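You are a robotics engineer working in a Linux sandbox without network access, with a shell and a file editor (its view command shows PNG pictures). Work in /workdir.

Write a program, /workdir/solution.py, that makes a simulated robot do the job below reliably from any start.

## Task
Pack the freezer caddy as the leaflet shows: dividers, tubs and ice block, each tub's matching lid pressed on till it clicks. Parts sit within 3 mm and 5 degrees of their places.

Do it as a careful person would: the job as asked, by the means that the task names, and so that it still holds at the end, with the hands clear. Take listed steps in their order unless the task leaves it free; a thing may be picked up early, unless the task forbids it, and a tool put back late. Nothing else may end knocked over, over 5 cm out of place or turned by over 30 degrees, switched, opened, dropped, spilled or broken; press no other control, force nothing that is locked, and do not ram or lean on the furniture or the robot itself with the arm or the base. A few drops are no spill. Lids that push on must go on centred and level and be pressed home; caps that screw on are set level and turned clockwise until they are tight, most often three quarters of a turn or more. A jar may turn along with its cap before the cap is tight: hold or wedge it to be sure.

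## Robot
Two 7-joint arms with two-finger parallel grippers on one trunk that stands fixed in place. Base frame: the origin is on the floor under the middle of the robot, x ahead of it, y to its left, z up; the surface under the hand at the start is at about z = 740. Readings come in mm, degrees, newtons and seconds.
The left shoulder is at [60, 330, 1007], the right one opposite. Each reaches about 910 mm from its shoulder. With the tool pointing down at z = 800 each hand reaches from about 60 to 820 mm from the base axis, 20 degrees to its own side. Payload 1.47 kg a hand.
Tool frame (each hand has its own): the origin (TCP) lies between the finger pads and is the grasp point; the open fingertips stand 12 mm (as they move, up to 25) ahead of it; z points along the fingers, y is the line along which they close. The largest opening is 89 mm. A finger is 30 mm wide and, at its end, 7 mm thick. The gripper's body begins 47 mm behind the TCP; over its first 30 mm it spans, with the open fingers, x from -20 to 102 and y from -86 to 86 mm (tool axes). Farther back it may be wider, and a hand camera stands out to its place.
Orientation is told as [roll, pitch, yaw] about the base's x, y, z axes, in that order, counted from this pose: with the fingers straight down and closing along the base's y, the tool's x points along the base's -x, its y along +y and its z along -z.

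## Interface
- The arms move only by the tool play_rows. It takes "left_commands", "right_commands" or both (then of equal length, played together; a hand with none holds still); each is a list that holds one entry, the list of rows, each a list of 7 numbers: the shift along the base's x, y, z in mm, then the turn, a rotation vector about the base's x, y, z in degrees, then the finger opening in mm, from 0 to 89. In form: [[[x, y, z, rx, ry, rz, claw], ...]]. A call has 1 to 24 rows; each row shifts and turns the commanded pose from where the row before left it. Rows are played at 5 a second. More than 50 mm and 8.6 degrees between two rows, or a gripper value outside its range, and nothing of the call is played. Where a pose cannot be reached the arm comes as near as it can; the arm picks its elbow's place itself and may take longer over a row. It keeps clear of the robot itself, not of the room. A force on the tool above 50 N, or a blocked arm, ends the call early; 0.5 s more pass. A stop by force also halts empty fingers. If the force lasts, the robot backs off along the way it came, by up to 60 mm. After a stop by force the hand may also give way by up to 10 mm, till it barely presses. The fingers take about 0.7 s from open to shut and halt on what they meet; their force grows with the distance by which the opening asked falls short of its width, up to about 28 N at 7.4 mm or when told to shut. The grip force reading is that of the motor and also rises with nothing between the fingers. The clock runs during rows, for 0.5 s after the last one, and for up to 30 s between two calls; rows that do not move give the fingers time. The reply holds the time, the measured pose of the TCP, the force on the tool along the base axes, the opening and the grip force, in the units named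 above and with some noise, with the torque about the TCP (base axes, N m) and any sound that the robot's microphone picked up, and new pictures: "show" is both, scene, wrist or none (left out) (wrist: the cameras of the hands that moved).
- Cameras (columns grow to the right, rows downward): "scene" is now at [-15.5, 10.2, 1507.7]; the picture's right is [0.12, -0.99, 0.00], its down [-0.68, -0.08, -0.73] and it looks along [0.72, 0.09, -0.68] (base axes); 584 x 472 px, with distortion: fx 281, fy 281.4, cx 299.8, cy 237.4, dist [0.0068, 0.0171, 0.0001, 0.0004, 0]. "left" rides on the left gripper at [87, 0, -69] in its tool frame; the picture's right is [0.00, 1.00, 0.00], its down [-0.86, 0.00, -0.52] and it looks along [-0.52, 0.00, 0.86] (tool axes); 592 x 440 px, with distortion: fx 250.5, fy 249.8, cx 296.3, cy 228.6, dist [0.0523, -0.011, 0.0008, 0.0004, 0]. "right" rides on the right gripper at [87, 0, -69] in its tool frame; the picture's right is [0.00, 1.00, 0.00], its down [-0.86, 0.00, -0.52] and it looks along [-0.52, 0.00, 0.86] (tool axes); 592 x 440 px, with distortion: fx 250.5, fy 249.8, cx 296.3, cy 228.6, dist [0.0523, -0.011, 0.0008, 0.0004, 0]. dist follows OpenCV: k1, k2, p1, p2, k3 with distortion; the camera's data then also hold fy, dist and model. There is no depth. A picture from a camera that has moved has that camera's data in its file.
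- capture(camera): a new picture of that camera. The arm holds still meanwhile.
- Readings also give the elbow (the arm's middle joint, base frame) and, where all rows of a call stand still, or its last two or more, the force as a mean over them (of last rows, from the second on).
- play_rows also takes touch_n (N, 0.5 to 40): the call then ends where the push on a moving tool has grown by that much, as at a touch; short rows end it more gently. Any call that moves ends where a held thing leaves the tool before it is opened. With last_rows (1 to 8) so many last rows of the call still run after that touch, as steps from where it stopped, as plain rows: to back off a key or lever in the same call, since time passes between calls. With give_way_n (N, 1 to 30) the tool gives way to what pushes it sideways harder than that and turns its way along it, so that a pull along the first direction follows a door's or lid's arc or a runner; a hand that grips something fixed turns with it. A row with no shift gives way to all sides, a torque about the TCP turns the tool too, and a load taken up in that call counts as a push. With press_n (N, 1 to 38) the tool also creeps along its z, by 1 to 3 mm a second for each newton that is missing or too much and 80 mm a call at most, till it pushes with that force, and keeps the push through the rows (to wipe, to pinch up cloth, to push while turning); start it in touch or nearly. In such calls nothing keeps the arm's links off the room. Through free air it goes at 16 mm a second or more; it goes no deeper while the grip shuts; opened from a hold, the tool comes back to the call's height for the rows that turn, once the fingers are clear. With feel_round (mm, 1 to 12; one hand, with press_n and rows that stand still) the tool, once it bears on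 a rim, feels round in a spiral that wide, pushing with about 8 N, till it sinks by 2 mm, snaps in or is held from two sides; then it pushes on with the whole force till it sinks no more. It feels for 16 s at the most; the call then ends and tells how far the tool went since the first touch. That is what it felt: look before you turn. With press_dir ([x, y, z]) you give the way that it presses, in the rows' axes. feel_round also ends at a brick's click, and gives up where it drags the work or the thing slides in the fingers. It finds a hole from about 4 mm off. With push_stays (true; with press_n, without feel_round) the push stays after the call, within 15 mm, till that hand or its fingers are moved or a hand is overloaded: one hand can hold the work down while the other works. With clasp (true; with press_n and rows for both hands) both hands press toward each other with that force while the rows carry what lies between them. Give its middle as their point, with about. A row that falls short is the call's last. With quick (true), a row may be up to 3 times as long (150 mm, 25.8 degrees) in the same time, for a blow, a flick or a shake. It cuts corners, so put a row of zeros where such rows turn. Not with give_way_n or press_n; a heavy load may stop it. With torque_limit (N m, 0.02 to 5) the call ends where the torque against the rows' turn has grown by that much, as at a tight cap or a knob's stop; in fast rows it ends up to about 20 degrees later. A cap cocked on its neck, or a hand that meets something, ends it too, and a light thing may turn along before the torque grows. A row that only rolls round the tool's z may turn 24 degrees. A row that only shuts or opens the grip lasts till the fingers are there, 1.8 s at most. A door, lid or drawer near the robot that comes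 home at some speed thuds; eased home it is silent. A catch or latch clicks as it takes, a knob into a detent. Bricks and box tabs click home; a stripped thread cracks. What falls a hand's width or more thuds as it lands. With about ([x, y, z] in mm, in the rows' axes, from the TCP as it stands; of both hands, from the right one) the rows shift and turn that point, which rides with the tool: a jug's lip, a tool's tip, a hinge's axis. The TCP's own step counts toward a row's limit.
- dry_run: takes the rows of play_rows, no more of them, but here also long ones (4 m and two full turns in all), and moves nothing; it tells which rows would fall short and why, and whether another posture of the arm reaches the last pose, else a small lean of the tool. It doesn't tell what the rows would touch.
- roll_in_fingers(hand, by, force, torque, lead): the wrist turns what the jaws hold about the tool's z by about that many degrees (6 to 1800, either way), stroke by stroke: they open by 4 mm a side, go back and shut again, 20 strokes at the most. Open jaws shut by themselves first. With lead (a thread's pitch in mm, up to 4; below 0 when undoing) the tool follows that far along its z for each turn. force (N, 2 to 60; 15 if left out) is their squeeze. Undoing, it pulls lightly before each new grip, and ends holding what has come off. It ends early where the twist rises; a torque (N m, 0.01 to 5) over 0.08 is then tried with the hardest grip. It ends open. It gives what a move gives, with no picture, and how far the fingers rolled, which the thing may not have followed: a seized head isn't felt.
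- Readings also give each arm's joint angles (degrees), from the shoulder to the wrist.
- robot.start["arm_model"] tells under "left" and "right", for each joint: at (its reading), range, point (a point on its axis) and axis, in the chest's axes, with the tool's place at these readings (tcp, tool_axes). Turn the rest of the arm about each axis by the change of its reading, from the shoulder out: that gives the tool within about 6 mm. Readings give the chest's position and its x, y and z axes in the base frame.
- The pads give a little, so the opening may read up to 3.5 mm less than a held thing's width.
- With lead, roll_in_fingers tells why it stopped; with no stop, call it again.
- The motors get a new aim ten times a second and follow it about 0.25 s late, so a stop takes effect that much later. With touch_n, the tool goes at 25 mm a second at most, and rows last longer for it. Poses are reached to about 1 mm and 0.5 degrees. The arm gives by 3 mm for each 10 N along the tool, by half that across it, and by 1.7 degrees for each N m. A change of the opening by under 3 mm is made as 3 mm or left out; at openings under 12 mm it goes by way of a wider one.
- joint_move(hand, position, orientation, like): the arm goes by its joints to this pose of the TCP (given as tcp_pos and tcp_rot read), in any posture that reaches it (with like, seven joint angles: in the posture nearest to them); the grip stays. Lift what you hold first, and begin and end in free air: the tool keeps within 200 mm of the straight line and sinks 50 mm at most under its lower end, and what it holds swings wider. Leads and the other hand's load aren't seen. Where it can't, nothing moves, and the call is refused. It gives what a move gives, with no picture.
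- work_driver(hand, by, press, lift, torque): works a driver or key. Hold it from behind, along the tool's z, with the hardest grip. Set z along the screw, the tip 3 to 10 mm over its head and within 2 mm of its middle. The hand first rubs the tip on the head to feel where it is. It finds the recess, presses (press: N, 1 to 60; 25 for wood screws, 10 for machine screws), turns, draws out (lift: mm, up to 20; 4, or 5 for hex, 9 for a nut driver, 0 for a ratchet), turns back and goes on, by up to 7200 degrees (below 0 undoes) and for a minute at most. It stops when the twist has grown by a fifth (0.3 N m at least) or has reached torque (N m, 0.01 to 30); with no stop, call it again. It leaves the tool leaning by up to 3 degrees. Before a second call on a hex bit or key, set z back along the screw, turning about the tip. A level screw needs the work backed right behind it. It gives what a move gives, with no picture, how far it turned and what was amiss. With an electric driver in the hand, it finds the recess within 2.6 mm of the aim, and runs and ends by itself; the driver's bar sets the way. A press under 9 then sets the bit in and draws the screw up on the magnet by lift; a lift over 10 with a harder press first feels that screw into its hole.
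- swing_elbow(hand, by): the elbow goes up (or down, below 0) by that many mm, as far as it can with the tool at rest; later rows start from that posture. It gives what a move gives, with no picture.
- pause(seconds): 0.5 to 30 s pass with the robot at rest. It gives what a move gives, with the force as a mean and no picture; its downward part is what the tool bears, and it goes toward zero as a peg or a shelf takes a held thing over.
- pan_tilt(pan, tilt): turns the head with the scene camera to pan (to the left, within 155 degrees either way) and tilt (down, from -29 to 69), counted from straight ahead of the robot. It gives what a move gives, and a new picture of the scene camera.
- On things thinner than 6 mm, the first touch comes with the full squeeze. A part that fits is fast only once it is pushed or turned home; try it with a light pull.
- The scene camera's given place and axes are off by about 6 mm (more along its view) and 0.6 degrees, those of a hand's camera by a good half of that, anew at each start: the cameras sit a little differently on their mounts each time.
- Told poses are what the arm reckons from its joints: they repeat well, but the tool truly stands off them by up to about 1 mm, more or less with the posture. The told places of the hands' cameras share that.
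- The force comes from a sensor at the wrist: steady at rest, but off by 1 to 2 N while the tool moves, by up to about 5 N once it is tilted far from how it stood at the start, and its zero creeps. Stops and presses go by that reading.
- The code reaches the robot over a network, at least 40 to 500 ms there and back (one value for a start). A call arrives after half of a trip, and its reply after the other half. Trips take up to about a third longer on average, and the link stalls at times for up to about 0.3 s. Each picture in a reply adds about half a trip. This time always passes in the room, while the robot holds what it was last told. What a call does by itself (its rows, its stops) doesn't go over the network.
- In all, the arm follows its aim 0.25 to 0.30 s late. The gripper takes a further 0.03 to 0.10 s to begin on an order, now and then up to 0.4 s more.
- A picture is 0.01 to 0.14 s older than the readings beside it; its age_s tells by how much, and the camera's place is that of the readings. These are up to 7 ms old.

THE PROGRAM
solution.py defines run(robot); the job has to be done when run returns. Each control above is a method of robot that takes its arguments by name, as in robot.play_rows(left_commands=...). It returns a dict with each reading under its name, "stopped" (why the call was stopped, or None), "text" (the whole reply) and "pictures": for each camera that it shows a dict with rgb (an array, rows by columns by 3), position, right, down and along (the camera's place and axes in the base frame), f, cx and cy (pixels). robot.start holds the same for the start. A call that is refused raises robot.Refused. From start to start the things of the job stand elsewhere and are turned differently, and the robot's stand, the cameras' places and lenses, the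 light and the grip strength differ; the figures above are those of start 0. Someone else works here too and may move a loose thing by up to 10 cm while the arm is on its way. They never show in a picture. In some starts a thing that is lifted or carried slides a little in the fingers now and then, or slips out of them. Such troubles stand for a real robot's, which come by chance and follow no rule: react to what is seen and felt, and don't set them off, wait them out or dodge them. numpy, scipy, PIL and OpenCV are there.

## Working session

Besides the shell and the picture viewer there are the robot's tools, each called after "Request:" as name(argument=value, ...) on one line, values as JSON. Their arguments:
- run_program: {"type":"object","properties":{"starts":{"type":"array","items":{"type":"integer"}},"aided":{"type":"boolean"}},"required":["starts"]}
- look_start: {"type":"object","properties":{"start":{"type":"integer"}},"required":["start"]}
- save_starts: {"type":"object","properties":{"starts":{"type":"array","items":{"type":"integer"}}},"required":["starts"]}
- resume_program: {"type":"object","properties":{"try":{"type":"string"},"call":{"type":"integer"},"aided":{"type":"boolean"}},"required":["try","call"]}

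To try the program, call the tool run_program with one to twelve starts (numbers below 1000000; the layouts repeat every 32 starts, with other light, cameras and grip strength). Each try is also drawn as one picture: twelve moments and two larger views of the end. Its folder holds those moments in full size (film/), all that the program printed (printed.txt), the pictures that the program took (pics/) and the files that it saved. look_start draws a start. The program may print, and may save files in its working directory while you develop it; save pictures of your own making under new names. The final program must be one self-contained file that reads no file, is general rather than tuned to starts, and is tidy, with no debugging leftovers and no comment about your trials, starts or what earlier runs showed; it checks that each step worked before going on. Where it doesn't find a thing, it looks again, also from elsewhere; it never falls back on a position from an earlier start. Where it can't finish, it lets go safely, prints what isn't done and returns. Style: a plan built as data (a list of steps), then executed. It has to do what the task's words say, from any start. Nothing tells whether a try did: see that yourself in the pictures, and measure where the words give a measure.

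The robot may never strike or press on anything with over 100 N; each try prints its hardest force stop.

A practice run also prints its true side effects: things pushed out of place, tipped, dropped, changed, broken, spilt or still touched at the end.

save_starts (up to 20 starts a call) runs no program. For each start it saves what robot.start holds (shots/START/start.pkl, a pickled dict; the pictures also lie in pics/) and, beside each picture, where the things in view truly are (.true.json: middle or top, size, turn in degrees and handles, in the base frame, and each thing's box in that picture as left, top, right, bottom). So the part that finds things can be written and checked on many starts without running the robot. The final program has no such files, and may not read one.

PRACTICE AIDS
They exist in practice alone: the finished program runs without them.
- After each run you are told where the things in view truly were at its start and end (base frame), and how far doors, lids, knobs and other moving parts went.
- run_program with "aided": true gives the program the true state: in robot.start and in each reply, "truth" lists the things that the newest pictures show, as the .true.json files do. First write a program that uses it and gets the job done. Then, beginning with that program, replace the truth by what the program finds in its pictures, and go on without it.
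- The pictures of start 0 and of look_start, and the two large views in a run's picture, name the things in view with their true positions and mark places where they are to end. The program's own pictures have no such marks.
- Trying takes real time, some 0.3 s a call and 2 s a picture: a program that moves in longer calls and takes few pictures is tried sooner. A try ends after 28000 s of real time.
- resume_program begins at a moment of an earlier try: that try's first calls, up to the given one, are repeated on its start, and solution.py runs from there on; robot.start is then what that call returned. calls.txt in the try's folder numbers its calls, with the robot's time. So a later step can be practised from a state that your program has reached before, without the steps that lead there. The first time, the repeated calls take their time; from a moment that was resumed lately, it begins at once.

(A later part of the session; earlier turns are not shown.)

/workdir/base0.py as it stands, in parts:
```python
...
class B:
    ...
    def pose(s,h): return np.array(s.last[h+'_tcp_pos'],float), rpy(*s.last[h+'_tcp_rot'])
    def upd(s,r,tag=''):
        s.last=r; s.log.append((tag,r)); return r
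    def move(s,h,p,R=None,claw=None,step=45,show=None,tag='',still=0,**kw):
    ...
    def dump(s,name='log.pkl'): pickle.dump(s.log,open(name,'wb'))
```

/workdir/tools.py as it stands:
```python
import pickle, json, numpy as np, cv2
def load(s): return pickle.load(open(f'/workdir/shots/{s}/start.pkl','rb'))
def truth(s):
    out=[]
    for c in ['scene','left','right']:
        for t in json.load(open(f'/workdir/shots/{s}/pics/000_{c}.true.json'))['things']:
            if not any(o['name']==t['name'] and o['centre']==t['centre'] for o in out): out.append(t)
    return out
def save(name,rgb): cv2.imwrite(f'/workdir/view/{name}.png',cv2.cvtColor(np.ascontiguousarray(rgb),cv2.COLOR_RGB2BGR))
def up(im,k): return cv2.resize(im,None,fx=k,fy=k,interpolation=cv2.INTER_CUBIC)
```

View /workdir/view/a.png

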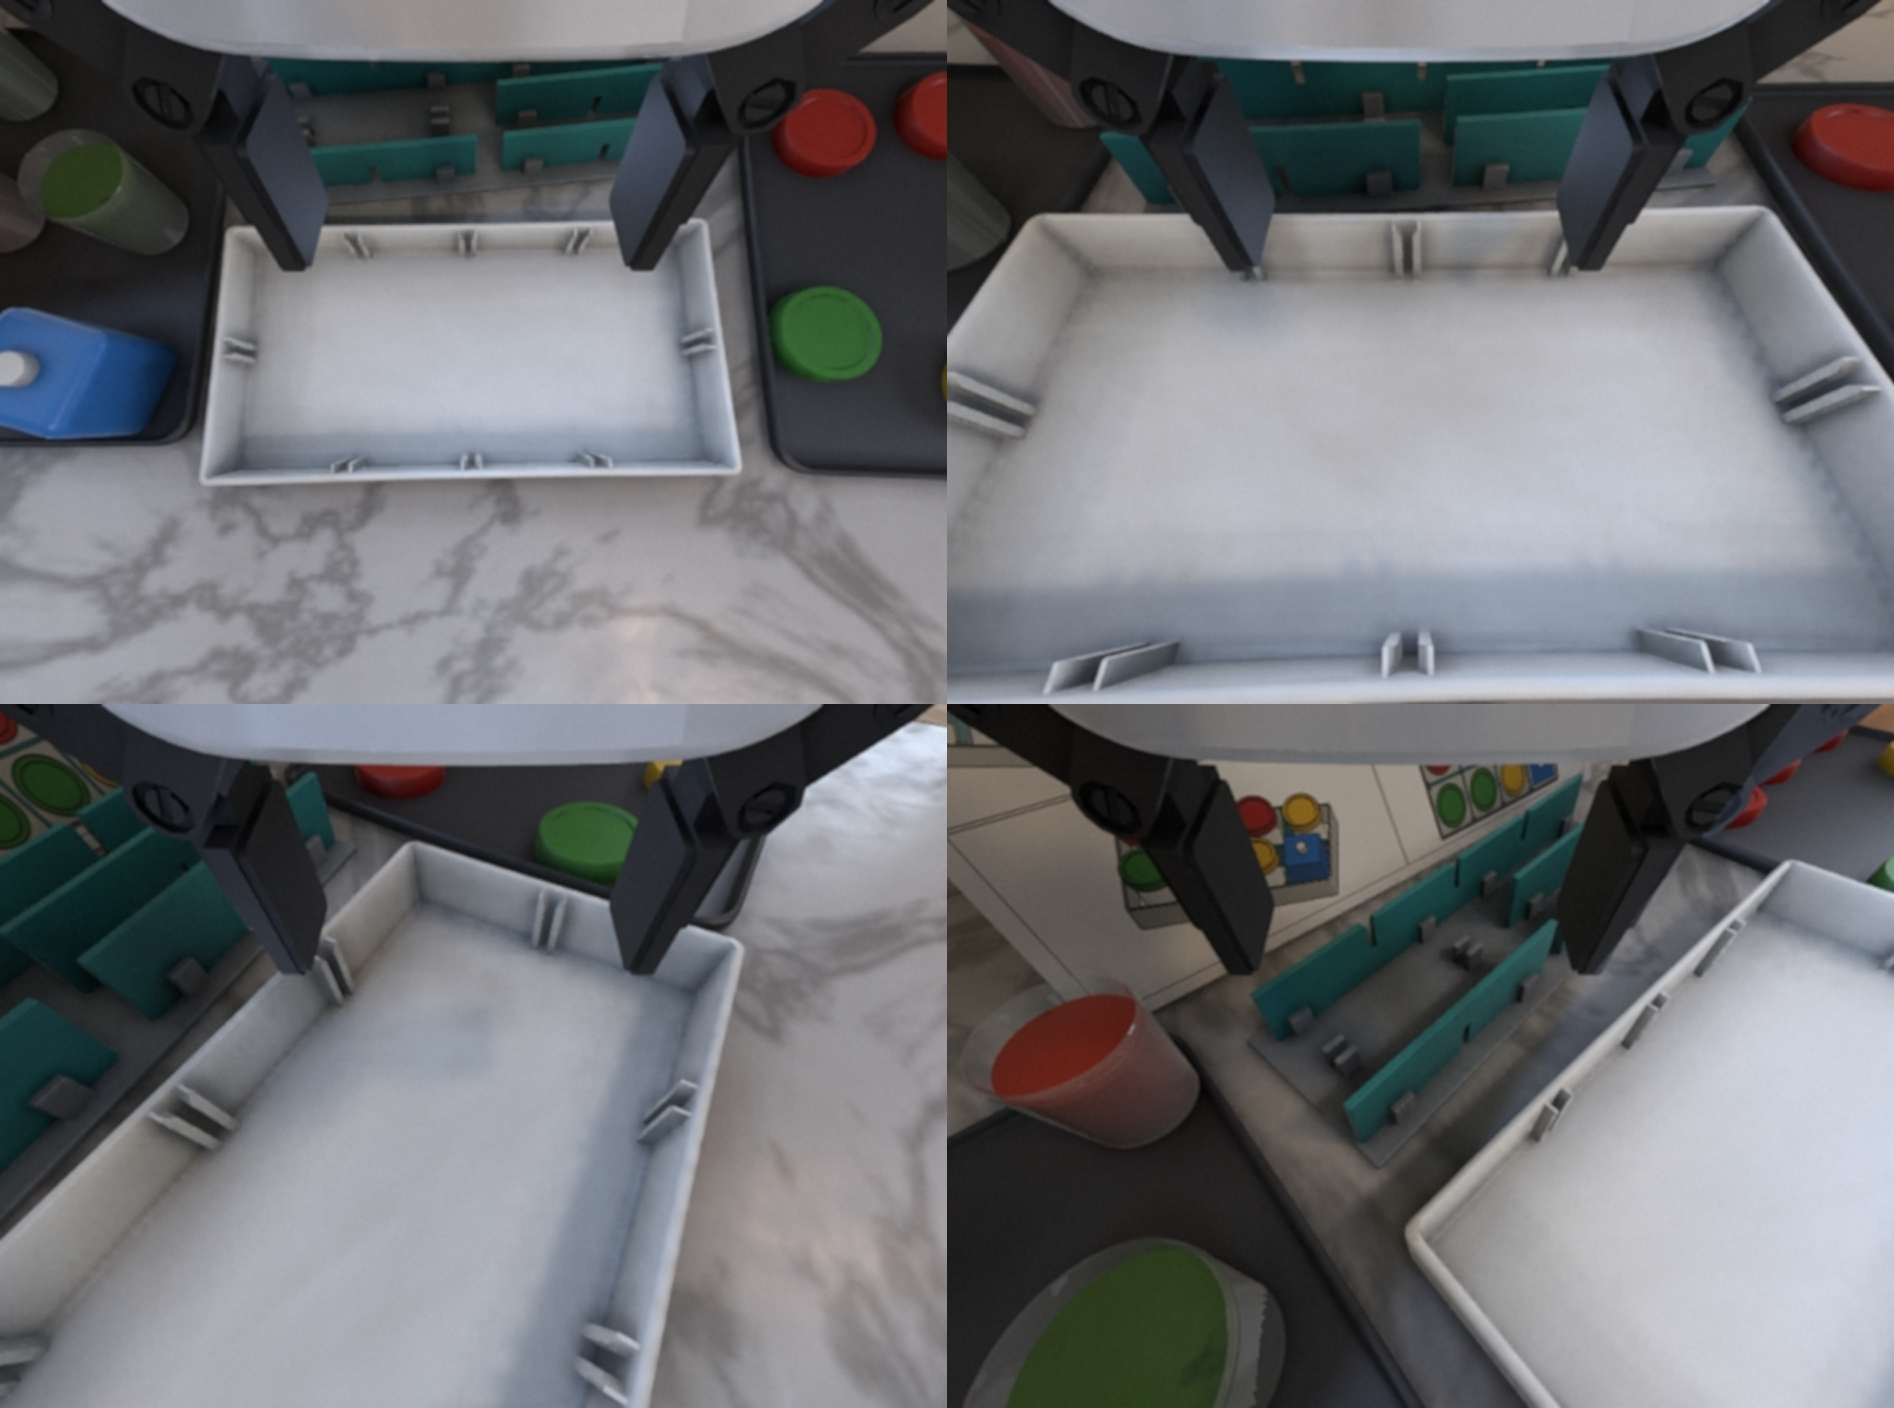

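View /workdir/view/b.png

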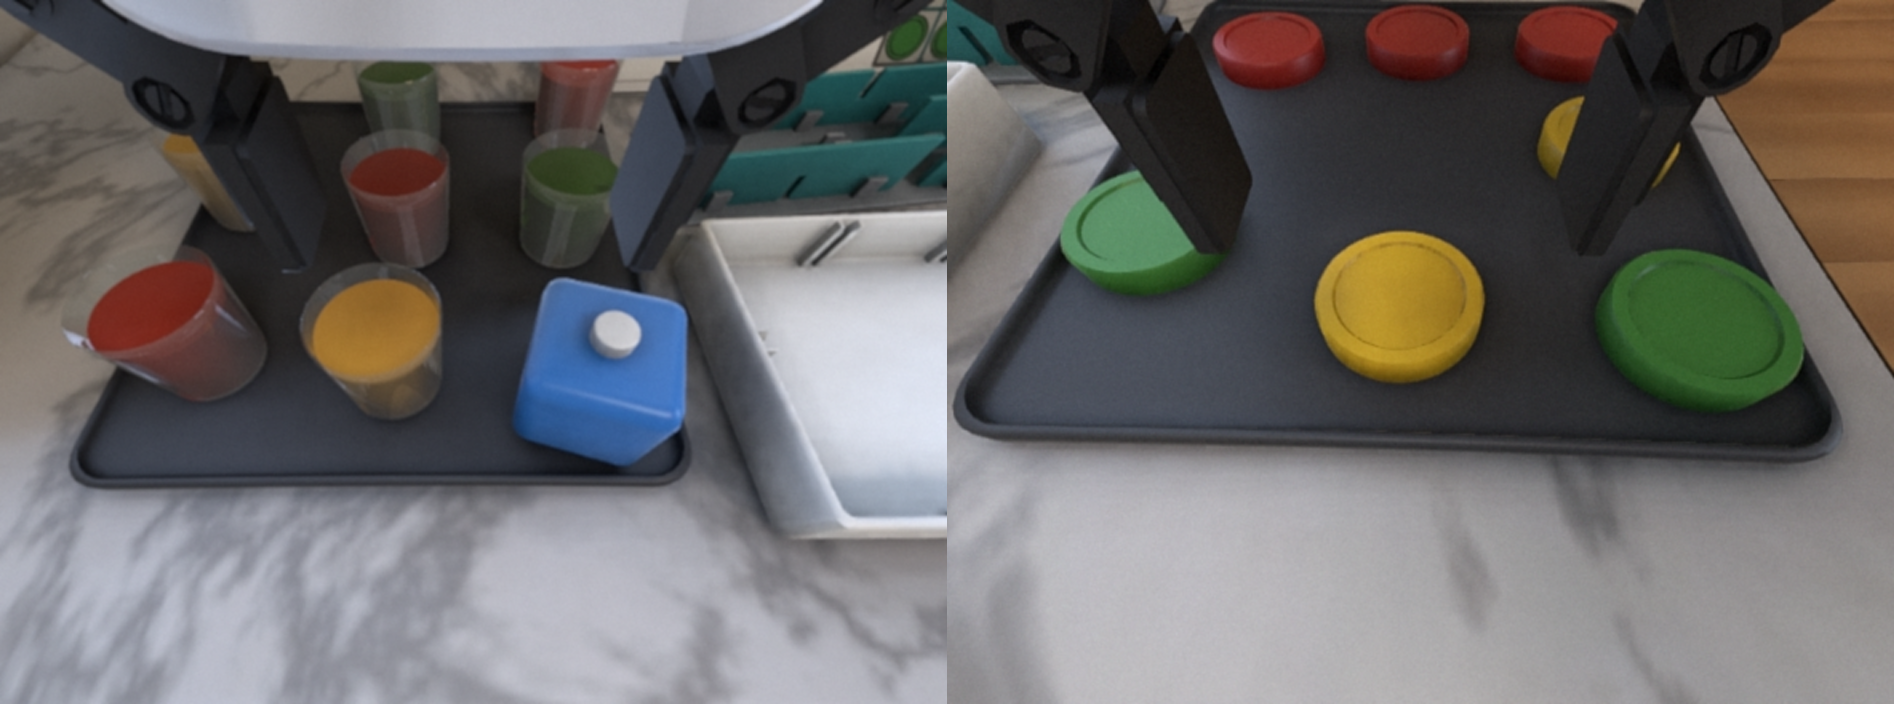

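```bash
cd /workdir
cat > kin.py <<'E'
import numpy as np
from scipy.spatial.transform import Rotation as Rot
from tools import *
R0=np.diag([-1.,1.,-1.])
def rpy(r=0,p=0,y=0): return Rot.from_euler('xyz',[r,p,y],degrees=True).as_matrix()@R0
def rv(axis,deg): return Rot.from_rotvec(np.array(axis,float)*deg,degrees=True).as_matrix()
def stretch(h,p,R):
    S=np.array([60,330 if h=='left' else -330,1007.])
    v=np.array(p)-247*R[:,2]-S
    a=v@R[:,2]; b=np.sqrt(v@v-a*a)
    return np.hypot(a,b-76)
if __name__=='__main__':
    for s in range(32):
        T=truth(s); L=[t for t in T if t['name']=='long divider'][0]; C=[t for t in T if t['name']=='freezer caddy'][0]
        c=np.array(L['centre']); a=np.radians(L['yaw']); u=np.array([np.cos(a),np.sin(a),0]); n=np.cross([0,0,1],u)
        out=[]
        for off,roll in [(0,0),(0,40),(35,30),(105,30),(105,45),(125,55)]:
            best=99
            for h,sg in(('left',-1),('right',1)):
                for al in np.arange(0,40,1.):
                    up_=np.array([0,0,1.])*np.cos(np.radians(al))-n*np.sin(np.radians(al))
                    z=-up_*np.cos(np.radians(roll))-sg*u*np.sin(np.radians(roll))
                    y=np.cross(up_,u); R=np.c_[np.cross(y,z),y,z]
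                    tip=c-[0,0,18]+sg*u*off+up_*22
                    if stretch(h,tip-24*z,R)<643: break
                best=min(best,al)
            out.append(int(best))
        cc=np.array(C['centre']); a=np.radians((C['yaw']%180)-180); u=np.array([np.cos(a),np.sin(a),0]); n=np.cross([0,0,1],u)
        need={}
        for h in('left','right'):
            S=np.array([60,330 if h=='left' else -330,0]); o=[]
            for j in (35,-35):
              for i in (-105,-35,35,105):
                p=cc+u*i+n*j; p[2]=830; d=p-S; d[2]=0; d/=np.linalg.norm(d)
                for al in range(40):
                    z=np.array([0,0,-1])*np.cos(np.radians(al))+d*np.sin(np.radians(al))
                    if stretch(h,p,np.c_[z,z,z])<643: break
                o.append(al)
            need[h]=o
        print(s,L['centre'][:2],L['yaw'],'misalign',out,'| caddy',C['yaw'],need)
E
python3 kin.py
```

```text
0 [785.0, 57.0] -84.0 misalign [13, 0, 0, 0, 0, 0] | caddy -89.0 {'left': [0, 0, 0, 0, 0, 0, 0, 0], 'right': [8, 0, 0, 0, 0, 0, 0, 0]}
1 [791.0, -43.0] -91.0 misalign [15, 6, 5, 3, 3, 5] | caddy -83.0 {'left': [0, 0, 0, 3, 0, 0, 0, 0], 'right': [0, 0, 0, 0, 0, 0, 0, 0]}
2 [796.0, 100.0] -90.0 misalign [12, 6, 5, 4, 6, 10] | caddy 170.0 {'left': [0, 0, 0, 0, 0, 0, 0, 0], 'right': [0, 0, 0, 3, 0, 0, 0, 0]}
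3 [781.0, 50.0] -94.0 misalign [12, 6, 6, 0, 0, 0] | caddy -82.0 {'left': [0, 0, 0, 0, 0, 0, 0, 0], 'right': [0, 0, 0, 0, 0, 0, 0, 0]}
4 [784.0, 139.0] -90.0 misalign [7, 2, 2, 2, 4, 8] | caddy -95.0 {'left': [0, 0, 0, 0, 0, 0, 0, 0], 'right': [27, 13, 1, 0, 16, 2, 0, 0]}
5 [792.0, 1.0] -94.0 misalign [19, 6, 5, 1, 0, 0] | caddy -92.0 {'left': [0, 0, 0, 0, 0, 0, 0, 0], 'right': [0, 0, 0, 0, 0, 0, 0, 0]}
6 [735.0, 36.0] -91.0 misalign [4, 0, 0, 0, 0, 0] | caddy -100.0 {'left': [0, 0, 0, 0, 0, 0, 0, 0], 'right': [0, 0, 0, 0, 0, 0, 0, 0]}
7 [740.0, 4.0] -94.0 misalign [8, 0, 0, 0, 0, 0] | caddy -81.0 {'left': [0, 0, 0, 0, 0, 0, 0, 0], 'right': [0, 0, 0, 0, 0, 0, 0, 0]}
8 [788.0, -10.0] -95.0 misalign [19, 4, 3, 0, 0, 0] | caddy 107.0 {'left': [0, 0, 0, 0, 0, 0, 0, 0], 'right': [0, 0, 0, 0, 0, 0, 0, 0]}
9 [746.0, 100.0] -90.0 misalign [2, 0, 0, 0, 0, 0] | caddy -89.0 {'left': [0, 0, 0, 0, 0, 0, 0, 0], 'right': [9, 0, 0, 0, 0, 0, 0, 0]}
10 [735.0, 134.0] -92.0 misalign [0, 0, 0, 0, 0, 0] | caddy -88.0 {'left': [0, 0, 0, 0, 0, 0, 0, 0], 'right': [13, 1, 0, 0, 2, 0, 0, 0]}
11 [794.0, 41.0] -89.0 misalign [16, 7, 6, 3, 4, 6] | caddy 175.0 {'left': [0, 0, 0, 0, 0, 0, 0, 0], 'right': [0, 0, 0, 6, 0, 0, 0, 0]}
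12 [796.0, -50.0] -90.0 misalign [16, 7, 6, 5, 6, 8] | caddy 155.0 {'left': [0, 0, 0, 0, 0, 0, 0, 2], 'right': [0, 0, 0, 0, 0, 0, 0, 0]}
13 [796.0, 150.0] -90.0 misalign [9, 5, 4, 5, 8, 14] | caddy -98.0 {'left': [0, 0, 0, 0, 0, 0, 0, 0], 'right': [25, 10, 0, 0, 15, 1, 0, 0]}
14 [746.0, 100.0] -90.0 misalign [2, 0, 0, 0, 0, 0] | caddy 169.0 {'left': [0, 0, 0, 0, 0, 0, 0, 0], 'right': [0, 0, 0, 0, 0, 0, 0, 0]}
15 [796.0, 0.0] -90.0 misalign [21, 10, 9, 6, 6, 8] | caddy -101.0 {'left': [0, 0, 0, 0, 0, 0, 0, 0], 'right': [0, 0, 0, 0, 0, 0, 0, 0]}
16 [794.0, -14.0] -91.0 misalign [19, 8, 7, 4, 4, 5] | caddy -87.0 {'left': [0, 0, 0, 0, 0, 0, 0, 0], 'right': [0, 0, 0, 0, 0, 0, 0, 0]}
17 [746.0, 100.0] -90.0 misalign [2, 0, 0, 0, 0, 0] | caddy -87.0 {'left': [0, 0, 0, 0, 0, 0, 0, 0], 'right': [4, 0, 0, 0, 0, 0, 0, 0]}
18 [782.0, -9.0] -91.0 misalign [17, 5, 4, 1, 1, 1] | caddy -101.0 {'left': [0, 0, 0, 0, 0, 0, 0, 0], 'right': [0, 0, 0, 0, 0, 0, 0, 0]}
19 [791.0, 4.0] -92.0 misalign [19, 8, 7, 3, 2, 2] | caddy 173.0 {'left': [0, 0, 0, 0, 0, 0, 0, 0], 'right': [0, 0, 0, 0, 0, 0, 0, 0]}
20 [796.0, 0.0] -90.0 misalign [21, 10, 9, 6, 6, 8] | caddy -92.0 {'left': [0, 0, 0, 2, 0, 0, 0, 0], 'right': [6, 0, 0, 0, 0, 0, 0, 0]}
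21 [796.0, 100.0] -90.0 misalign [12, 6, 5, 4, 6, 10] | caddy 27.0 {'left': [0, 0, 0, 0, 0, 0, 0, 0], 'right': [3, 0, 0, 0, 6, 0, 0, 0]}
22 [743.0, 115.0] -89.0 misalign [0, 0, 0, 0, 0, 0] | caddy -89.0 {'left': [0, 0, 0, 0, 0, 0, 0, 0], 'right': [9, 0, 0, 0, 0, 0, 0, 0]}
23 [796.0, 0.0] -90.0 misalign [21, 10, 9, 6, 6, 8] | caddy 3.0 {'left': [0, 0, 0, 0, 0, 0, 0, 0], 'right': [0, 0, 0, 0, 0, 0, 0, 0]}
24 [730.0, 112.0] -89.0 misalign [0, 0, 0, 0, 0, 0] | caddy 0.0 {'left': [0, 0, 0, 0, 0, 0, 0, 0], 'right': [0, 0, 0, 0, 0, 0, 0, 0]}
25 [737.0, -55.0] -91.0 misalign [3, 0, 0, 0, 0, 0] | caddy -93.0 {'left': [0, 0, 0, 0, 0, 0, 0, 0], 'right': [0, 0, 0, 0, 0, 0, 0, 0]}
26 [787.0, 2.0] -87.0 misalign [18, 5, 5, 1, 0, 0] | caddy 93.0 {'left': [0, 0, 0, 0, 0, 0, 0, 0], 'right': [0, 0, 0, 0, 0, 0, 0, 0]}
27 [746.0, 0.0] -90.0 misalign [10, 0, 0, 0, 0, 0] | caddy 14.0 {'left': [0, 0, 0, 0, 0, 0, 0, 0], 'right': [0, 0, 0, 0, 0, 0, 0, 0]}
28 [791.0, -36.0] -92.0 misalign [16, 5, 5, 2, 1, 3] | caddy -86.0 {'left': [0, 0, 0, 2, 0, 0, 0, 0], 'right': [0, 0, 0, 0, 0, 0, 0, 0]}
29 [779.0, 38.0] -91.0 misalign [13, 4, 4, 2, 1, 0] | caddy -93.0 {'left': [0, 0, 0, 0, 0, 0, 0, 0], 'right': [3, 0, 0, 0, 0, 0, 0, 0]}
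30 [731.0, 145.0] -88.0 misalign [0, 0, 0, 0, 0, 0] | caddy -101.0 {'left': [0, 0, 0, 0, 0, 0, 0, 0], 'right': [14, 1, 0, 0, 7, 0, 0, 0]}
31 [745.0, -40.0] -87.0 misalign [6, 0, 0, 0, 0, 0] | caddy -89.0 {'left': [0, 0, 0, 0, 0, 0, 0, 0], 'right': [0, 0, 0, 0, 0, 0, 0, 0]}
```

```bash
cd /workdir; cat >> base0.py <<'E'
    def both(s,L,Rr,show=None,tag='',still=0):
        T={'left':L,'right':Rr}; D={}; n=1
        for h,(p,R) in T.items():
            p0,Q=s.pose(h); d=np.array(p,float)-p0; rv=Rot.from_matrix(R@Q.T).as_rotvec(degrees=True); D[h]=(d,rv)
            n=max(n,int(np.ceil(np.linalg.norm(d)/45)),int(np.ceil(np.linalg.norm(rv)/8)))
        a={h+'_commands':[[[*(d/n).tolist(),*(rv/n).tolist(),s.claw[h]]]*n+[[0,0,0,0,0,0,s.claw[h]]]*still] for h,(d,rv) in D.items()}
        if show: a['show']=show
        r=s.upd(s.r.play_rows(**a),tag)
        for h,(p,R) in T.items():
            q,Q=s.pose(h); print(tag,h,'t',r['time'],'err',np.round(q-p,1),np.round(Rot.from_matrix(Q@R.T).as_rotvec(degrees=True),1),'J',r[h+'_joint angles'],r['stopped'])
        return r
    def rows(s,h,rows,tag='',**kw):
        r=s.upd(s.r.play_rows(**{h+'_commands':[rows]},**kw),tag)
        print(tag,h,'t',r['time'],r[h+'_tcp_pos'],r[h+'_tcp_rot'],'F',r[h+'_ft_force'],'T',r[h+'_torque'],'gap',r[h+'_finger_gap'],r[h+'_grasp_force'],'stop',r['stopped'],[l for l in r['text'].split('\n') if not l.startswith(('left','right','chest','head','time'))])
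        return r
E
cat base0.py > solution.py; cat >> solution.py <<'E'
def run(robot):
    b=B(robot)
    for yl,yr in [(45,0),(135,-90),(225,-180),(315,-270)]:
        b.both(([400,280,900],rpy(0,0,yl)),([400,-160,900],rpy(0,0,yr)),show='wrist',tag='cal',still=2)
    b.both(([400,280,900],rpy(0,0,180)),([400,-160,900],rpy(0,0,-180)),tag='x')
    b.both(([330,280,860],rpy(0,-25,90)),([330,-160,860],rpy(0,-25,-90)),show='wrist',tag='cal',still=2)
    b.both(([400,360,860],rpy(0,25,90)),([400,-200,860],rpy(0,25,-90)),show='wrist',tag='cal',still=2)
    b.both(([400,200,820],rpy(0,0,90)),([400,-100,820],rpy(0,0,-90)),show='wrist',tag='cal',still=2)
    b.both(([300,400,960],rpy(0,0,90)),([300,-400,960],rpy(0,0,-90)),show='both',tag='cal',still=2)
    b.move('left',[380,300,800],rpy(0,0,90),tag='m')
    for i in range(2): b.rows('left',[[0,0,0,0,0,0,89]],'zero')
    for i in range(4): b.rows('left',[[0.3,0,0,0,0,0,89]],'small+')
    for i in range(4): b.rows('left',[[-0.3,0,0,0,0,0,89]],'small-')
    for i in range(3): b.rows('left',[[0,0,0,0,0,0.1,89]],'smallrot')
    for g in (89,70,56,30,0):
        b.rows('left',[[0,0,0,0,0,0,g]]*2,'gap',show='wrist')
        b.move('left',[380,300,772],rpy(0,0,90),claw=g,tag='pre')
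        b.rows('left',[[0,0,-1,0,0,0,g]]*24,'touch',touch_n=3)
        r=b.rows('left',[[0,0,0,0,0,0,g]]*2,'rest')
        r=b.rows('left',[[0,0,-2,0,0,0,g]]+[[0,0,0,0,0,0,g]]*2,'more')
        b.move('left',[380,300,800],rpy(0,0,90),claw=g,tag='up')
    b.dump()
E
```

```text
(no output)
```

Request:
run_program(starts=[0,1], aided=true)

```text
start 0: the program ran to its end; ended at 86 s after 53 calls; force stops 0; side effects: none; picture: runs/004_start0/film.png
truly, at the start (base frame, mm): freezer caddy middle [584.0, 62.0, 758.0], turned -89.0 degrees; long divider middle [785.0, 57.0, 762.0], turned -84.0 degrees; short divider middle [706.0, 127.0, 762.0], turned -84.0 degrees; short divider middle [721.0, -28.0, 762.0], turned -84.0 degrees; short divider middle [757.0, -25.0, 762.0], turned -84.0 degrees; frozen tomato tub middle [672.0, 365.0, 772.0], turned -90.0 degrees; frozen tomato tub middle [589.0, 456.0, 772.0], turned 0.0 degrees; frozen tomato tub middle [781.0, 257.0, 772.0], turned 4.0 degrees; frozen broth tub middle [579.0, 366.0, 772.0], turned -90.0 degrees; frozen spinach tub middle [671.0, 274.0, 772.0], turned -90.0 degrees; frozen spinach tub middle [768.0, 374.0, 772.0], turned 65.0 degrees; frozen broth tub middle [702.0, 469.0, 772.0], turned -119.0 degrees; ice block middle [566.0, 277.0, 776.0], turned -16.0 degrees; tub lid middle [741.0, -348.0, 750.0], turned -60.0 degrees; tub lid middle [734.0, -178.0, 750.0], turned 27.0 degrees; tub lid middle [745.0, -261.0, 750.0], turned -91.0 degrees
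truly, at the end (base frame, mm): freezer caddy middle [584.0, 62.0, 758.0], turned -89.0 degrees; long divider middle [785.0, 57.0, 762.0], turned -84.0 degrees; short divider middle [706.0, 127.0, 762.0], turned -84.0 degrees; short divider middle [721.0, -28.0, 762.0], turned -84.0 degrees; short divider middle [757.0, -25.0, 762.0], turned -84.0 degrees; frozen tomato tub middle [672.0, 365.0, 772.0], turned -90.0 degrees; frozen tomato tub middle [589.0, 456.0, 772.0], turned 0.0 degrees; frozen tomato tub middle [781.0, 257.0, 772.0], turned 4.0 degrees; frozen broth tub middle [579.0, 366.0, 772.0], turned -90.0 degrees; frozen spinach tub middle [671.0, 274.0, 772.0], turned -90.0 degrees; frozen spinach tub middle [768.0, 374.0, 772.0], turned 65.0 degrees; frozen broth tub middle [702.0, 469.0, 772.0], turned -119.0 degrees; ice block middle [566.0, 277.0, 776.0], turned -16.0 degrees; tub lid middle [741.0, -348.0, 750.0], turned -60.0 degrees; tub lid middle [734.0, -178.0, 750.0], turned 27.0 degrees; tub lid middle [745.0, -261.0, 750.0], turned -91.0 degrees
 89.9] err [-2.5  0.5 -1.8] [ 0.   0.2 -0.1] F [0.1, -0.5, 0.1] gap 55.9 0.0 stop None J [55.9, -14.1, -54.4, 158.5, -22.0, 31.9, -68.8]
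gap left t 71.9 [377.5, 300.5, 798.2] [0.2, 0.0, 89.9] F [0.1, -0.5, 0.2] T [0.08, 0.01, 0.01] gap 29.9 0.0 stop None []
pre left t 72.8 at [379.8 299.8 772. ] [-0.1, 0.0, 90.0] err [-0.2 -0.2  0. ] [-0.  -0.1  0. ] F [0.0, -0.1, -0.1] gap 29.9 0.0 stop None J [62.6, -5.3, -59.6, 159.2, -11.5, 23.8, -76.4]
touch left t 75.2 [380.3, 299.9, 765.1] [-0.2, 0.0, 89.9] F [-0.2, -0.9, 0.8] T [0.1, -0.03, 0.02] gap 29.9 0.0 stop stopped in row 9 (left hand): the force on the tool changed by as much as was asked; the commanded pose now lies on the row's line, as far along as the tool got ["stopped in row 9 (left hand): the force on the tool changed by as much as was asked; the commanded pose now lies on the row's line, as far along as the tool got"]
rest left t 76.3 [380.2, 299.9, 765.1] [-0.2, 0.0, 89.9] F [0.0, -0.7, 0.5] T [0.09, -0.02, 0.01] gap 29.9 0.0 stop None []
more left t 77.5 [380.7, 299.9, 764.9] [0.0, 0.0, 89.8] F [-3.7, -0.2, 9.4] T [0.09, 0.12, 0.02] gap 30.7 1.7 stop None []
up left t 78.5 at [379.6 299.5 798.3] [-0.1, -0.4, 90.3] err [-0.4 -0.5 -1.7] [ 0.4 -0.1  0.3] F [0.0, -0.6, -0.5] gap 29.9 0.0 stop None J [54.9, -13.3, -53.0, 158.3, -21.5, 31.5, -68.4]
gap left t 79.7 [379.6, 299.6, 798.3] [-0.1, -0.4, 90.3] F [0.2, -0.3, -0.4] T [0.04, 0.03, 0.0] gap 0.0 22.6 stop None []
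pre left t 80.7 at [380.1 300.3 772.5] [0.1, 0.1, 89.9] err [0.1 0.3 0.5] [-0.1  0.1 -0.1] F [0.0, -0.4, 0.7] gap 0.0 22.9 stop None J [61.2, -5.2, -58.2, 159.1, -10.7, 24.1, -77.2]
touch left t 83.3 [380.0, 300.2, 764.6] [0.0, 0.1, 89.9] F [0.1, -0.3, 0.0] T [0.03, 0.01, 0.01] gap 0.0 22.4 stop stopped in row 10 (left hand): the force on the tool changed by as much as was asked; the commanded pose now lies on the row's line, as far along as the tool got ["stopped in row 10 (left hand): the force on the tool changed by as much as was asked; the commanded pose now lies on the row's line, as far along as the tool got"]
rest left t 84.3 [380.0, 300.2, 764.6] [0.0, 0.1, 89.8] F [0.2, -0.1, 0.1] T [0.03, 0.01, 0.0] gap 0.0 21.8 stop None []
more left t 85.6 [380.1, 300.2, 764.5] [0.2, 0.1, 89.9] F [-4.7, 0.3, 10.5] T [0.06, 0.1, 0.01] gap 0.0 22.2 stop None []
up left t 86.4 at [379.9 300.5 797.6] [-0.1, 0.1, 89.9] err [-0.1  0.5 -2.4] [-0.1 -0.1 -0.1] F [0.0, -0.4, 0.1] gap 0.0 22.4 stop None J [54.3, -13.1, -52.7, 158.4, -20.1, 31.0, -70.4]

start 1: the program ran to its end; ended at 87 s after 53 calls; force stops 0; side effects: none; picture: runs/004_start1/film.png
truly, at the start (base frame, mm): freezer caddy middle [567.0, -40.0, 758.0], turned -83.0 degrees; long divider middle [791.0, -43.0, 762.0], turned -91.0 degrees; short divider middle [719.0, 35.0, 762.0], turned -91.0 degrees; short divider middle [718.0, -121.0, 762.0], turned -91.0 degrees; short divider middle [754.0, -121.0, 762.0], turned -91.0 degrees; frozen tomato tub middle [685.0, 267.0, 772.0], turned -92.0 degrees; frozen tomato tub middle [574.0, 364.0, 772.0], turned -90.0 degrees; frozen tomato tub middle [760.0, 181.0, 772.0], turned -90.0 degrees; frozen broth tub middle [574.0,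 273.0, 772.0], turned -90.0 degrees; frozen spinach tub middle [667.0, 182.0, 772.0], turned -90.0 degrees; frozen spinach tub middle [664.0, 371.0, 772.0], turned 104.0 degrees; frozen broth tub middle [777.0, 281.0, 772.0], turned 59.0 degrees; ice block middle [574.0, 182.0, 776.0], turned -90.0 degrees; tub lid middle [534.0, -488.0, 750.0], turned -91.0 degrees; tub lid middle [713.0, -336.0, 750.0], turned -173.0 degrees; tub lid middle [726.0, -468.0, 750.0], turned 138.0 degrees
truly, at the end (base frame, mm): freezer caddy middle [567.0, -40.0, 758.0], turned -83.0 degrees; long divider middle [791.0, -43.0, 762.0], turned -91.0 degrees; short divider middle [719.0, 35.0, 762.0], turned -91.0 degrees; short divider middle [718.0, -121.0, 762.0], turned -91.0 degrees; short divider middle [754.0, -121.0, 762.0], turned -91.0 degrees; frozen tomato tub middle [685.0, 267.0, 772.0], turned -92.0 degrees; frozen tomato tub middle [574.0, 364.0, 772.0], turned -90.0 degrees; frozen tomato tub middle [760.0, 181.0, 772.0], turned -90.0 degrees; frozen broth tub middle [574.0, 273.0, 772.0], turned -90.0 degrees; frozen spinach tub middle [667.0, 182.0, 772.0], turned -90.0 degrees; frozen spinach tub middle [664.0, 371.0, 772.0], turned 104.0 degrees; frozen broth tub middle [777.0, 281.0, 772.0], turned 59.0 degrees; ice block middle [574.0, 182.0, 776.0], turned -90.0 degrees; tub lid middle [534.0, -488.0, 750.0], turned -91.0 degrees; tub lid middle [713.0, -336.0, 750.0], turned -173.0 degrees; tub lid middle [726.0, -468.0, 750.0], turned 138.0 degrees
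7] err [-0.5  0.4 -2.1] [ 0.1 -0.  -0.3] F [0.1, 0.3, -0.2] gap 55.9 0.0 stop None J [28.8, -9.3, -24.9, 158.9, -8.0, 29.8, -79.2]
gap left t 71.8 [379.7, 300.1, 798.0] [0.1, -0.1, 89.7] F [0.3, 0.2, -0.2] T [-0.03, 0.03, -0.01] gap 29.9 0.0 stop None []
pre left t 72.7 at [379.8 300.2 771.8] [0.1, -0.1, 90.2] err [-0.2  0.2 -0.2] [0.1 0.1 0.2] F [0.1, 0.1, -0.2] gap 29.9 0.1 stop None J [30.2, -3.0, -25.5, 159.3, -3.4, 23.6, -81.9]
touch left t 75.2 [380.2, 300.0, 764.9] [0.1, -0.1, 90.2] F [-0.1, 0.3, -0.1] T [-0.05, -0.02, 0.0] gap 29.9 0.1 stop stopped in row 10 (left hand): the force on the tool changed by as much as was asked; the commanded pose now lies on the row's line, as far along as the tool got ["stopped in row 10 (left hand): the force on the tool changed by as much as was asked; the commanded pose now lies on the row's line, as far along as the tool got"]
rest left t 76.3 [380.2, 300.1, 764.9] [0.0, -0.1, 90.2] F [-0.1, 0.1, 0.0] T [-0.02, 0.0, -0.01] gap 29.9 0.0 stop None []
more left t 77.6 [380.4, 300.1, 764.9] [0.1, 0.0, 90.2] F [-2.2, 0.9, 5.4] T [-0.06, 0.01, -0.01] gap 29.9 0.3 stop None []
up left t 78.5 at [380.  299.7 797.8] [-0.1, 0.0, 90.2] err [ 0.  -0.3 -2.2] [ 0.  -0.1  0.2] F [0.2, 0.4, 0.0] gap 29.9 0.0 stop None J [29.0, -9.2, -24.9, 158.8, -7.9, 29.7, -78.6]
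gap left t 79.7 [380.0, 299.7, 797.7] [0.0, 0.0, 90.2] F [0.0, 0.1, -0.2] T [-0.01, -0.01, -0.01] gap 0.0 22.8 stop None []
pre left t 80.7 at [379.9 300.6 772.5] [0.1, -0.1, 89.7] err [-0.1  0.6  0.5] [ 0.1  0.1 -0.3] F [-0.1, 0.0, -0.3] gap 0.0 22.3 stop None J [30.3, -3.2, -25.8, 159.3, -3.5, 23.7, -82.4]
touch left t 83.3 [380.0, 299.3, 764.5] [0.0, 0.0, 89.7] F [0.0, 0.3, -0.4] T [-0.02, 0.0, -0.01] gap 0.0 22.4 stop stopped in row 10 (left hand): the force on the tool changed by as much as was asked; the commanded pose now lies on the row's line, as far along as the tool got ["stopped in row 10 (left hand): the force on the tool changed by as much as was asked; the commanded pose now lies on the row's line, as far along as the tool got"]
rest left t 84.4 [380.0, 299.3, 764.5] [0.0, 0.0, 89.7] F [0.2, 0.3, -0.4] T [-0.04, 0.02, -0.01] gap 0.0 22.3 stop None []
more left t 85.7 [380.1, 299.3, 764.4] [0.0, 0.0, 89.7] F [-2.0, 0.9, 5.3] T [-0.05, 0.05, -0.01] gap 0.0 23.5 stop None []
up left t 86.6 at [379.6 300.1 797.8] [-0.3, 0.0, 90.2] err [-0.4  0.1 -2.2] [ 0.  -0.3  0.2] F [0.5, 0.3, -0.1] gap 0.0 22.2 stop None J [28.9, -9.4, -25.1, 159.2, -8.2, 29.3, -78.6]
```

```bash
cd /workdir; cut -c1-170 runs/004_start0/printed.txt | head -52; grep -E "^(rest|more)" runs/004_start1/printed.txt | cut -c1-120
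```

```text
cal left t 2.2 err [ 0.  -0.8  0. ] [ 0.1  0.1 -0.2] J [49.8, -25.1, -40.1, 147.4, -19.8, 54.2, -110.8] None
cal right t 2.2 err [-0.4  0.1 -0.8] [ 0.1 -0.1 -0.1] J [83.8, -21.2, -55.2, 140.9, -21.7, 53.4, -136.1] None
cal left t 5.8 err [ 0.1  0.9 -0.3] [0.1 0.  0.2] J [33.8, -21.3, -24.9, 148.0, -11.4, 52.1, -27.4] None
cal right t 5.8 err [ 0.  -0.2  0.6] [0.  0.  0.1] J [67.8, -15.8, -40.1, 141.1, -12.9, 51.8, -53.3] None
cal left t 9.4 err [ 0.2 -0.5 -0.2] [ 0.1  0.1 -0.2] J [18.2, -19.5, -9.5, 148.0, -4.1, 51.5, 56.6] None
cal right t 9.4 err [-0.4 -0.2 -0.2] [0.3 0.1 0.2] J [55.5, -13.8, -28.5, 141.5, -8.0, 50.9, 32.6] None
cal left t 13.0 err [0.2 0.2 0. ] [0.1 0.  0.2] J [5.1, -19.4, 3.3, 148.1, 1.2, 51.2, 142.6] None
cal right t 13.0 err [-0.1 -0.2 -0.6] [-0.2  0.2 -0.3] J [42.3, -12.2, -15.4, 141.2, -4.2, 50.9, 120.3] None
x left t 17.1 err [ 0.3 -0.5 -0.1] [ 0.1  0.1 -0. ] J [25.8, -20.0, -16.9, 147.9, -7.4, 51.7, 14.4] None
x right t 17.1 err [-0.3  0.2 -0.1] [-0.1 -0.1  0.2] J [56.5, -13.8, -29.2, 141.4, -8.7, 51.0, 33.3] None
cal left t 20.6 err [-1.  -0.6  0.1] [-0.   0.1  0. ] J [39.5, -20.8, -12.9, 156.3, -30.7, 60.5, -42.9] None
cal right t 20.6 err [ 0.6  0.1 -0.5] [-0.2  0.  -0.3] J [66.0, -6.1, -22.2, 141.8, -22.3, 64.1, -32.0] None
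cal left t 23.2 err [ 0.3 -0.3  0.5] [-0.  -0.  -0.2] J [51.4, -25.8, -69.5, 147.8, 0.1, 48.5, -104.9] None
cal right t 23.2 err [-0.6 -0.1  0.5] [ 0.  -0.1  0.3] J [71.5, -26.7, -63.8, 153.7, 1.5, 34.5, -82.0] None
cal left t 25.2 err [-0.2  0.3 -0.1] [-0.2 -0.1  0.2] J [57.4, -5.9, -37.2, 149.9, -6.0, 34.8, -64.6] None
cal right t 25.2 err [0.5 0.5 0.1] [ 0.2 -0.1 -0.2] J [84.4, 5.1, -50.1, 140.3, 6.8, 36.4, -60.7] None
cal left t 28.0 err [-0.4  0.7 -0.6] [-0.1  0.1  0.1] J [28.5, -57.4, -35.1, 153.7, -29.4, 79.8, -76.4] None
cal right t 28.0 err [-0.9 -1.   0.1] [ 0.   0.1 -0.2] J [40.4, -65.3, -41.7, 152.5, -37.3, 86.8, -67.4] None
m left t 29.8 at [380.7 300.1 800.8] [0.2, -0.1, 90.0] err [0.7 0.1 0.8] [0.1 0.2 0. ] F [0.0, -0.4, 0.2] gap 88.9 0.0 stop None J [54.4, -13.5, -52.5, 157.8, -20.4, 32.4
zero left t 30.7 [380.4, 300.2, 800.4] [-0.1, 0.0, 90.0] F [-0.2, -0.8, 0.2] T [0.11, -0.04, 0.0] gap 88.9 0.0 stop None []
zero left t 31.5 [380.5, 300.2, 800.4] [-0.1, 0.0, 90.0] F [-0.2, -0.7, 0.3] T [0.11, -0.03, 0.0] gap 88.9 0.0 stop None []
small+ left t 32.4 [380.5, 300.2, 800.4] [-0.1, 0.0, 90.0] F [-0.2, -0.7, 0.3] T [0.1, -0.02, 0.0] gap 88.9 0.0 stop None []
small+ left t 33.2 [380.5, 300.2, 800.4] [-0.1, 0.0, 90.0] F [-0.1, -0.8, 0.4] T [0.12, -0.01, 0.0] gap 88.9 0.0 stop None []
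small+ left t 34.0 [381.5, 300.2, 800.5] [-0.1, 0.0, 90.0] F [-0.2, -0.6, 0.3] T [0.08, -0.03, 0.0] gap 88.9 0.1 stop None []
small+ left t 34.9 [381.4, 300.2, 800.4] [-0.1, 0.0, 90.0] F [-0.3, -0.3, 0.4] T [0.05, -0.05, 0.0] gap 88.9 0.1 stop None []
small- left t 35.8 [381.5, 300.2, 800.4] [-0.1, 0.0, 90.0] F [-0.2, -0.6, 0.3] T [0.08, -0.03, 0.0] gap 88.9 0.1 stop None []
small- left t 36.6 [381.5, 300.2, 800.4] [-0.1, 0.0, 90.0] F [-0.3, -0.5, 0.4] T [0.07, -0.04, 0.01] gap 88.9 0.2 stop None []
small- left t 37.4 [380.3, 300.2, 800.2] [-0.1, 0.0, 90.0] F [0.1, -0.2, 0.0] T [0.02, 0.02, 0.0] gap 88.9 0.1 stop None []
small- left t 38.3 [380.4, 300.2, 800.2] [-0.1, 0.0, 90.0] F [0.1, -0.2, -0.1] T [0.02, 0.02, 0.0] gap 88.9 0.0 stop None []
smallrot left t 39.1 [380.4, 300.2, 800.2] [-0.1, 0.0, 90.0] F [-0.2, -0.2, 0.0] T [0.03, -0.03, 0.0] gap 88.9 0.1 stop None []
smallrot left t 40.0 [380.4, 300.2, 800.2] [-0.1, 0.0, 90.0] F [-0.1, -0.3, 0.1] T [0.04, -0.02, 0.01] gap 88.9 0.1 stop None []
smallrot left t 40.8 [380.4, 300.2, 800.2] [-0.1, 0.0, 90.0] F [0.0, -0.2, 0.1] T [0.03, 0.0, 0.0] gap 88.9 0.0 stop None []
gap left t 41.9 [380.4, 300.2, 800.2] [-0.1, 0.0, 90.0] F [-0.1, -0.3, 0.0] T [0.05, -0.01, 0.0] gap 88.9 0.0 stop None []
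pre left t 42.8 at [380.  299.9 772.2] [0.0, 0.0, 90.0] err [ 0.  -0.1  0.2] [0. 0. 0.] F [-0.4, -0.5, 0.1] gap 88.9 0.0 stop None J [60.2, -5.0, -57.0, 159.2, -10.4, 23.
touch left t 47.8 [379.3, 300.0, 752.3] [0.0, 0.0, 89.9] F [0.0, -0.3, 0.2] T [0.05, 0.0, 0.0] gap 88.9 0.0 stop stopped in row 22 (left hand): the force on the tool chan
rest left t 48.9 [379.4, 300.0, 752.3] [-0.1, 0.0, 90.0] F [0.1, -0.4, 0.3] T [0.05, 0.03, 0.0] gap 88.9 0.0 stop None []
more left t 50.1 [380.2, 299.9, 752.3] [0.1, 0.0, 90.0] F [-3.7, -0.2, 10.3] T [0.05, 0.18, -0.01] gap 89.2 0.5 stop None []
up left t 51.2 at [379.3 300.  797.6] [-0.2, 0.0, 90.0] err [-0.7  0.  -2.4] [-0.  -0.2  0. ] F [0.3, 0.0, 0.1] gap 88.9 0.1 stop None J [56.7, -13.9, -55.3, 158.4, -22.4
gap left t 52.4 [379.4, 300.1, 798.1] [-0.1, 0.0, 90.0] F [0.3, -0.3, 0.0] T [0.05, 0.04, 0.0] gap 69.9 0.2 stop None []
pre left t 53.4 at [380.3 299.9 771.9] [0.0, 0.0, 90.0] err [ 0.3 -0.1 -0.1] [0. 0. 0.] F [-0.4, -0.3, 0.9] gap 69.9 0.1 stop None J [63.7, -5.2, -60.7, 159.1, -11.3, 23.
touch left t 57.1 [380.6, 299.9, 758.9] [-0.1, 0.0, 90.0] F [0.2, -0.3, 1.0] T [-0.01, 0.0, 0.02] gap 69.9 0.1 stop stopped in row 15 (left hand): the force on the tool c
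rest left t 58.1 [380.5, 299.9, 758.9] [-0.1, 0.0, 90.0] F [0.2, -0.4, 0.9] T [0.01, -0.01, 0.02] gap 69.9 0.1 stop None []
more left t 59.9 [381.3, 299.7, 758.2] [-0.1, 0.1, 90.1] F [-0.1, -1.2, 6.7] T [0.11, 0.08, 0.01] gap 70.7 1.7 stop None []
up left t 61.0 at [378.8 300.  798.4] [0.0, 0.0, 90.1] err [-1.2  0.  -1.6] [0.  0.  0.1] F [0.2, -0.1, -0.1] gap 69.9 0.1 stop None J [56.7, -14.2, -55.3, 158.3, -22.4, 
gap left t 62.3 [378.8, 300.0, 798.4] [0.0, 0.0, 90.1] F [0.1, -0.2, -0.1] T [0.03, 0.02, 0.01] gap 55.9 0.1 stop None []
pre left t 63.2 at [380.2 300.4 772.4] [0.1, 0.0, 90.1] err [0.2 0.4 0.4] [-0.   0.1  0.1] F [0.6, -0.6, 0.4] gap 55.9 0.1 stop None J [63.6, -5.5, -60.7, 159.0, -11.7, 2
touch left t 66.2 [380.6, 300.4, 761.9] [0.0, 0.0, 90.1] F [0.0, -0.4, 0.5] T [0.03, -0.01, 0.0] gap 55.9 0.2 stop stopped in row 12 (left hand): the force on the tool ch
rest left t 67.3 [380.5, 300.4, 761.9] [0.0, 0.0, 90.1] F [0.1, -0.4, 0.4] T [0.03, -0.01, 0.0] gap 56.4 0.2 stop None []
more left t 69.0 [382.4, 300.2, 761.8] [0.0, 0.0, 90.0] F [-0.6, 1.2, 7.8] T [0.04, 0.03, -0.09] gap 56.7 1.1 stop None []
up left t 70.5 at [377.5 300.5 798.2] [0.2, 0.0, 89.9] err [-2.5  0.5 -1.8] [ 0.   0.2 -0.1] F [0.1, -0.5, 0.1] gap 55.9 0.0 stop None J [55.9, -14.1, -54.4, 158.5, -22.0
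gap left t 71.9 [377.5, 300.5, 798.2] [0.2, 0.0, 89.9] F [0.1, -0.5, 0.2] T [0.08, 0.01, 0.01] gap 29.9 0.0 stop None []
pre left t 72.8 at [379.8 299.8 772. ] [-0.1, 0.0, 90.0] err [-0.2 -0.2  0. ] [-0.  -0.1  0. ] F [0.0, -0.1, -0.1] gap 29.9 0.0 stop None J [62.6, -5.3, -59.6, 159.2, -11
rest left t 50.0 [380.7, 300.6, 752.5] [0.2, 0.2, 89.9] F [-0.5, 0.3, 0.9] T [-0.02, -0.03, 0.0] gap 88.9 0.3 stop None 
more left t 51.3 [381.0, 300.6, 752.1] [0.1, 0.1, 89.9] F [-1.4, 0.5, 5.1] T [0.03, 0.01, 0.02] gap 89.2 0.3 stop None [
rest left t 59.4 [380.5, 300.7, 758.9] [-0.4, -0.1, 90.3] F [0.4, -0.1, 0.5] T [-0.02, 0.07, 0.01] gap 69.9 0.1 stop Non
more left t 60.7 [380.8, 300.7, 758.5] [-0.1, -0.1, 90.3] F [-0.5, 0.3, 4.1] T [-0.03, 0.2, 0.0] gap 70.5 1.9 stop None 
rest left t 68.2 [379.8, 299.9, 762.0] [-0.1, -0.1, 90.2] F [0.0, -0.1, 0.2] T [-0.01, 0.02, 0.0] gap 55.9 0.3 stop None
more left t 69.4 [380.2, 300.0, 761.8] [0.0, 0.0, 90.2] F [-1.5, 0.5, 4.9] T [-0.03, 0.09, -0.02] gap 56.4 2.0 stop None
rest left t 76.3 [380.2, 300.1, 764.9] [0.0, -0.1, 90.2] F [-0.1, 0.1, 0.0] T [-0.02, 0.0, -0.01] gap 29.9 0.0 stop None
more left t 77.6 [380.4, 300.1, 764.9] [0.1, 0.0, 90.2] F [-2.2, 0.9, 5.4] T [-0.06, 0.01, -0.01] gap 29.9 0.3 stop None
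rest left t 84.4 [380.0, 299.3, 764.5] [0.0, 0.0, 89.7] F [0.2, 0.3, -0.4] T [-0.04, 0.02, -0.01] gap 0.0 22.3 stop None
more left t 85.7 [380.1, 299.3, 764.4] [0.0, 0.0, 89.7] F [-2.0, 0.9, 5.3] T [-0.05, 0.05, -0.01] gap 0.0 23.5 stop None
```

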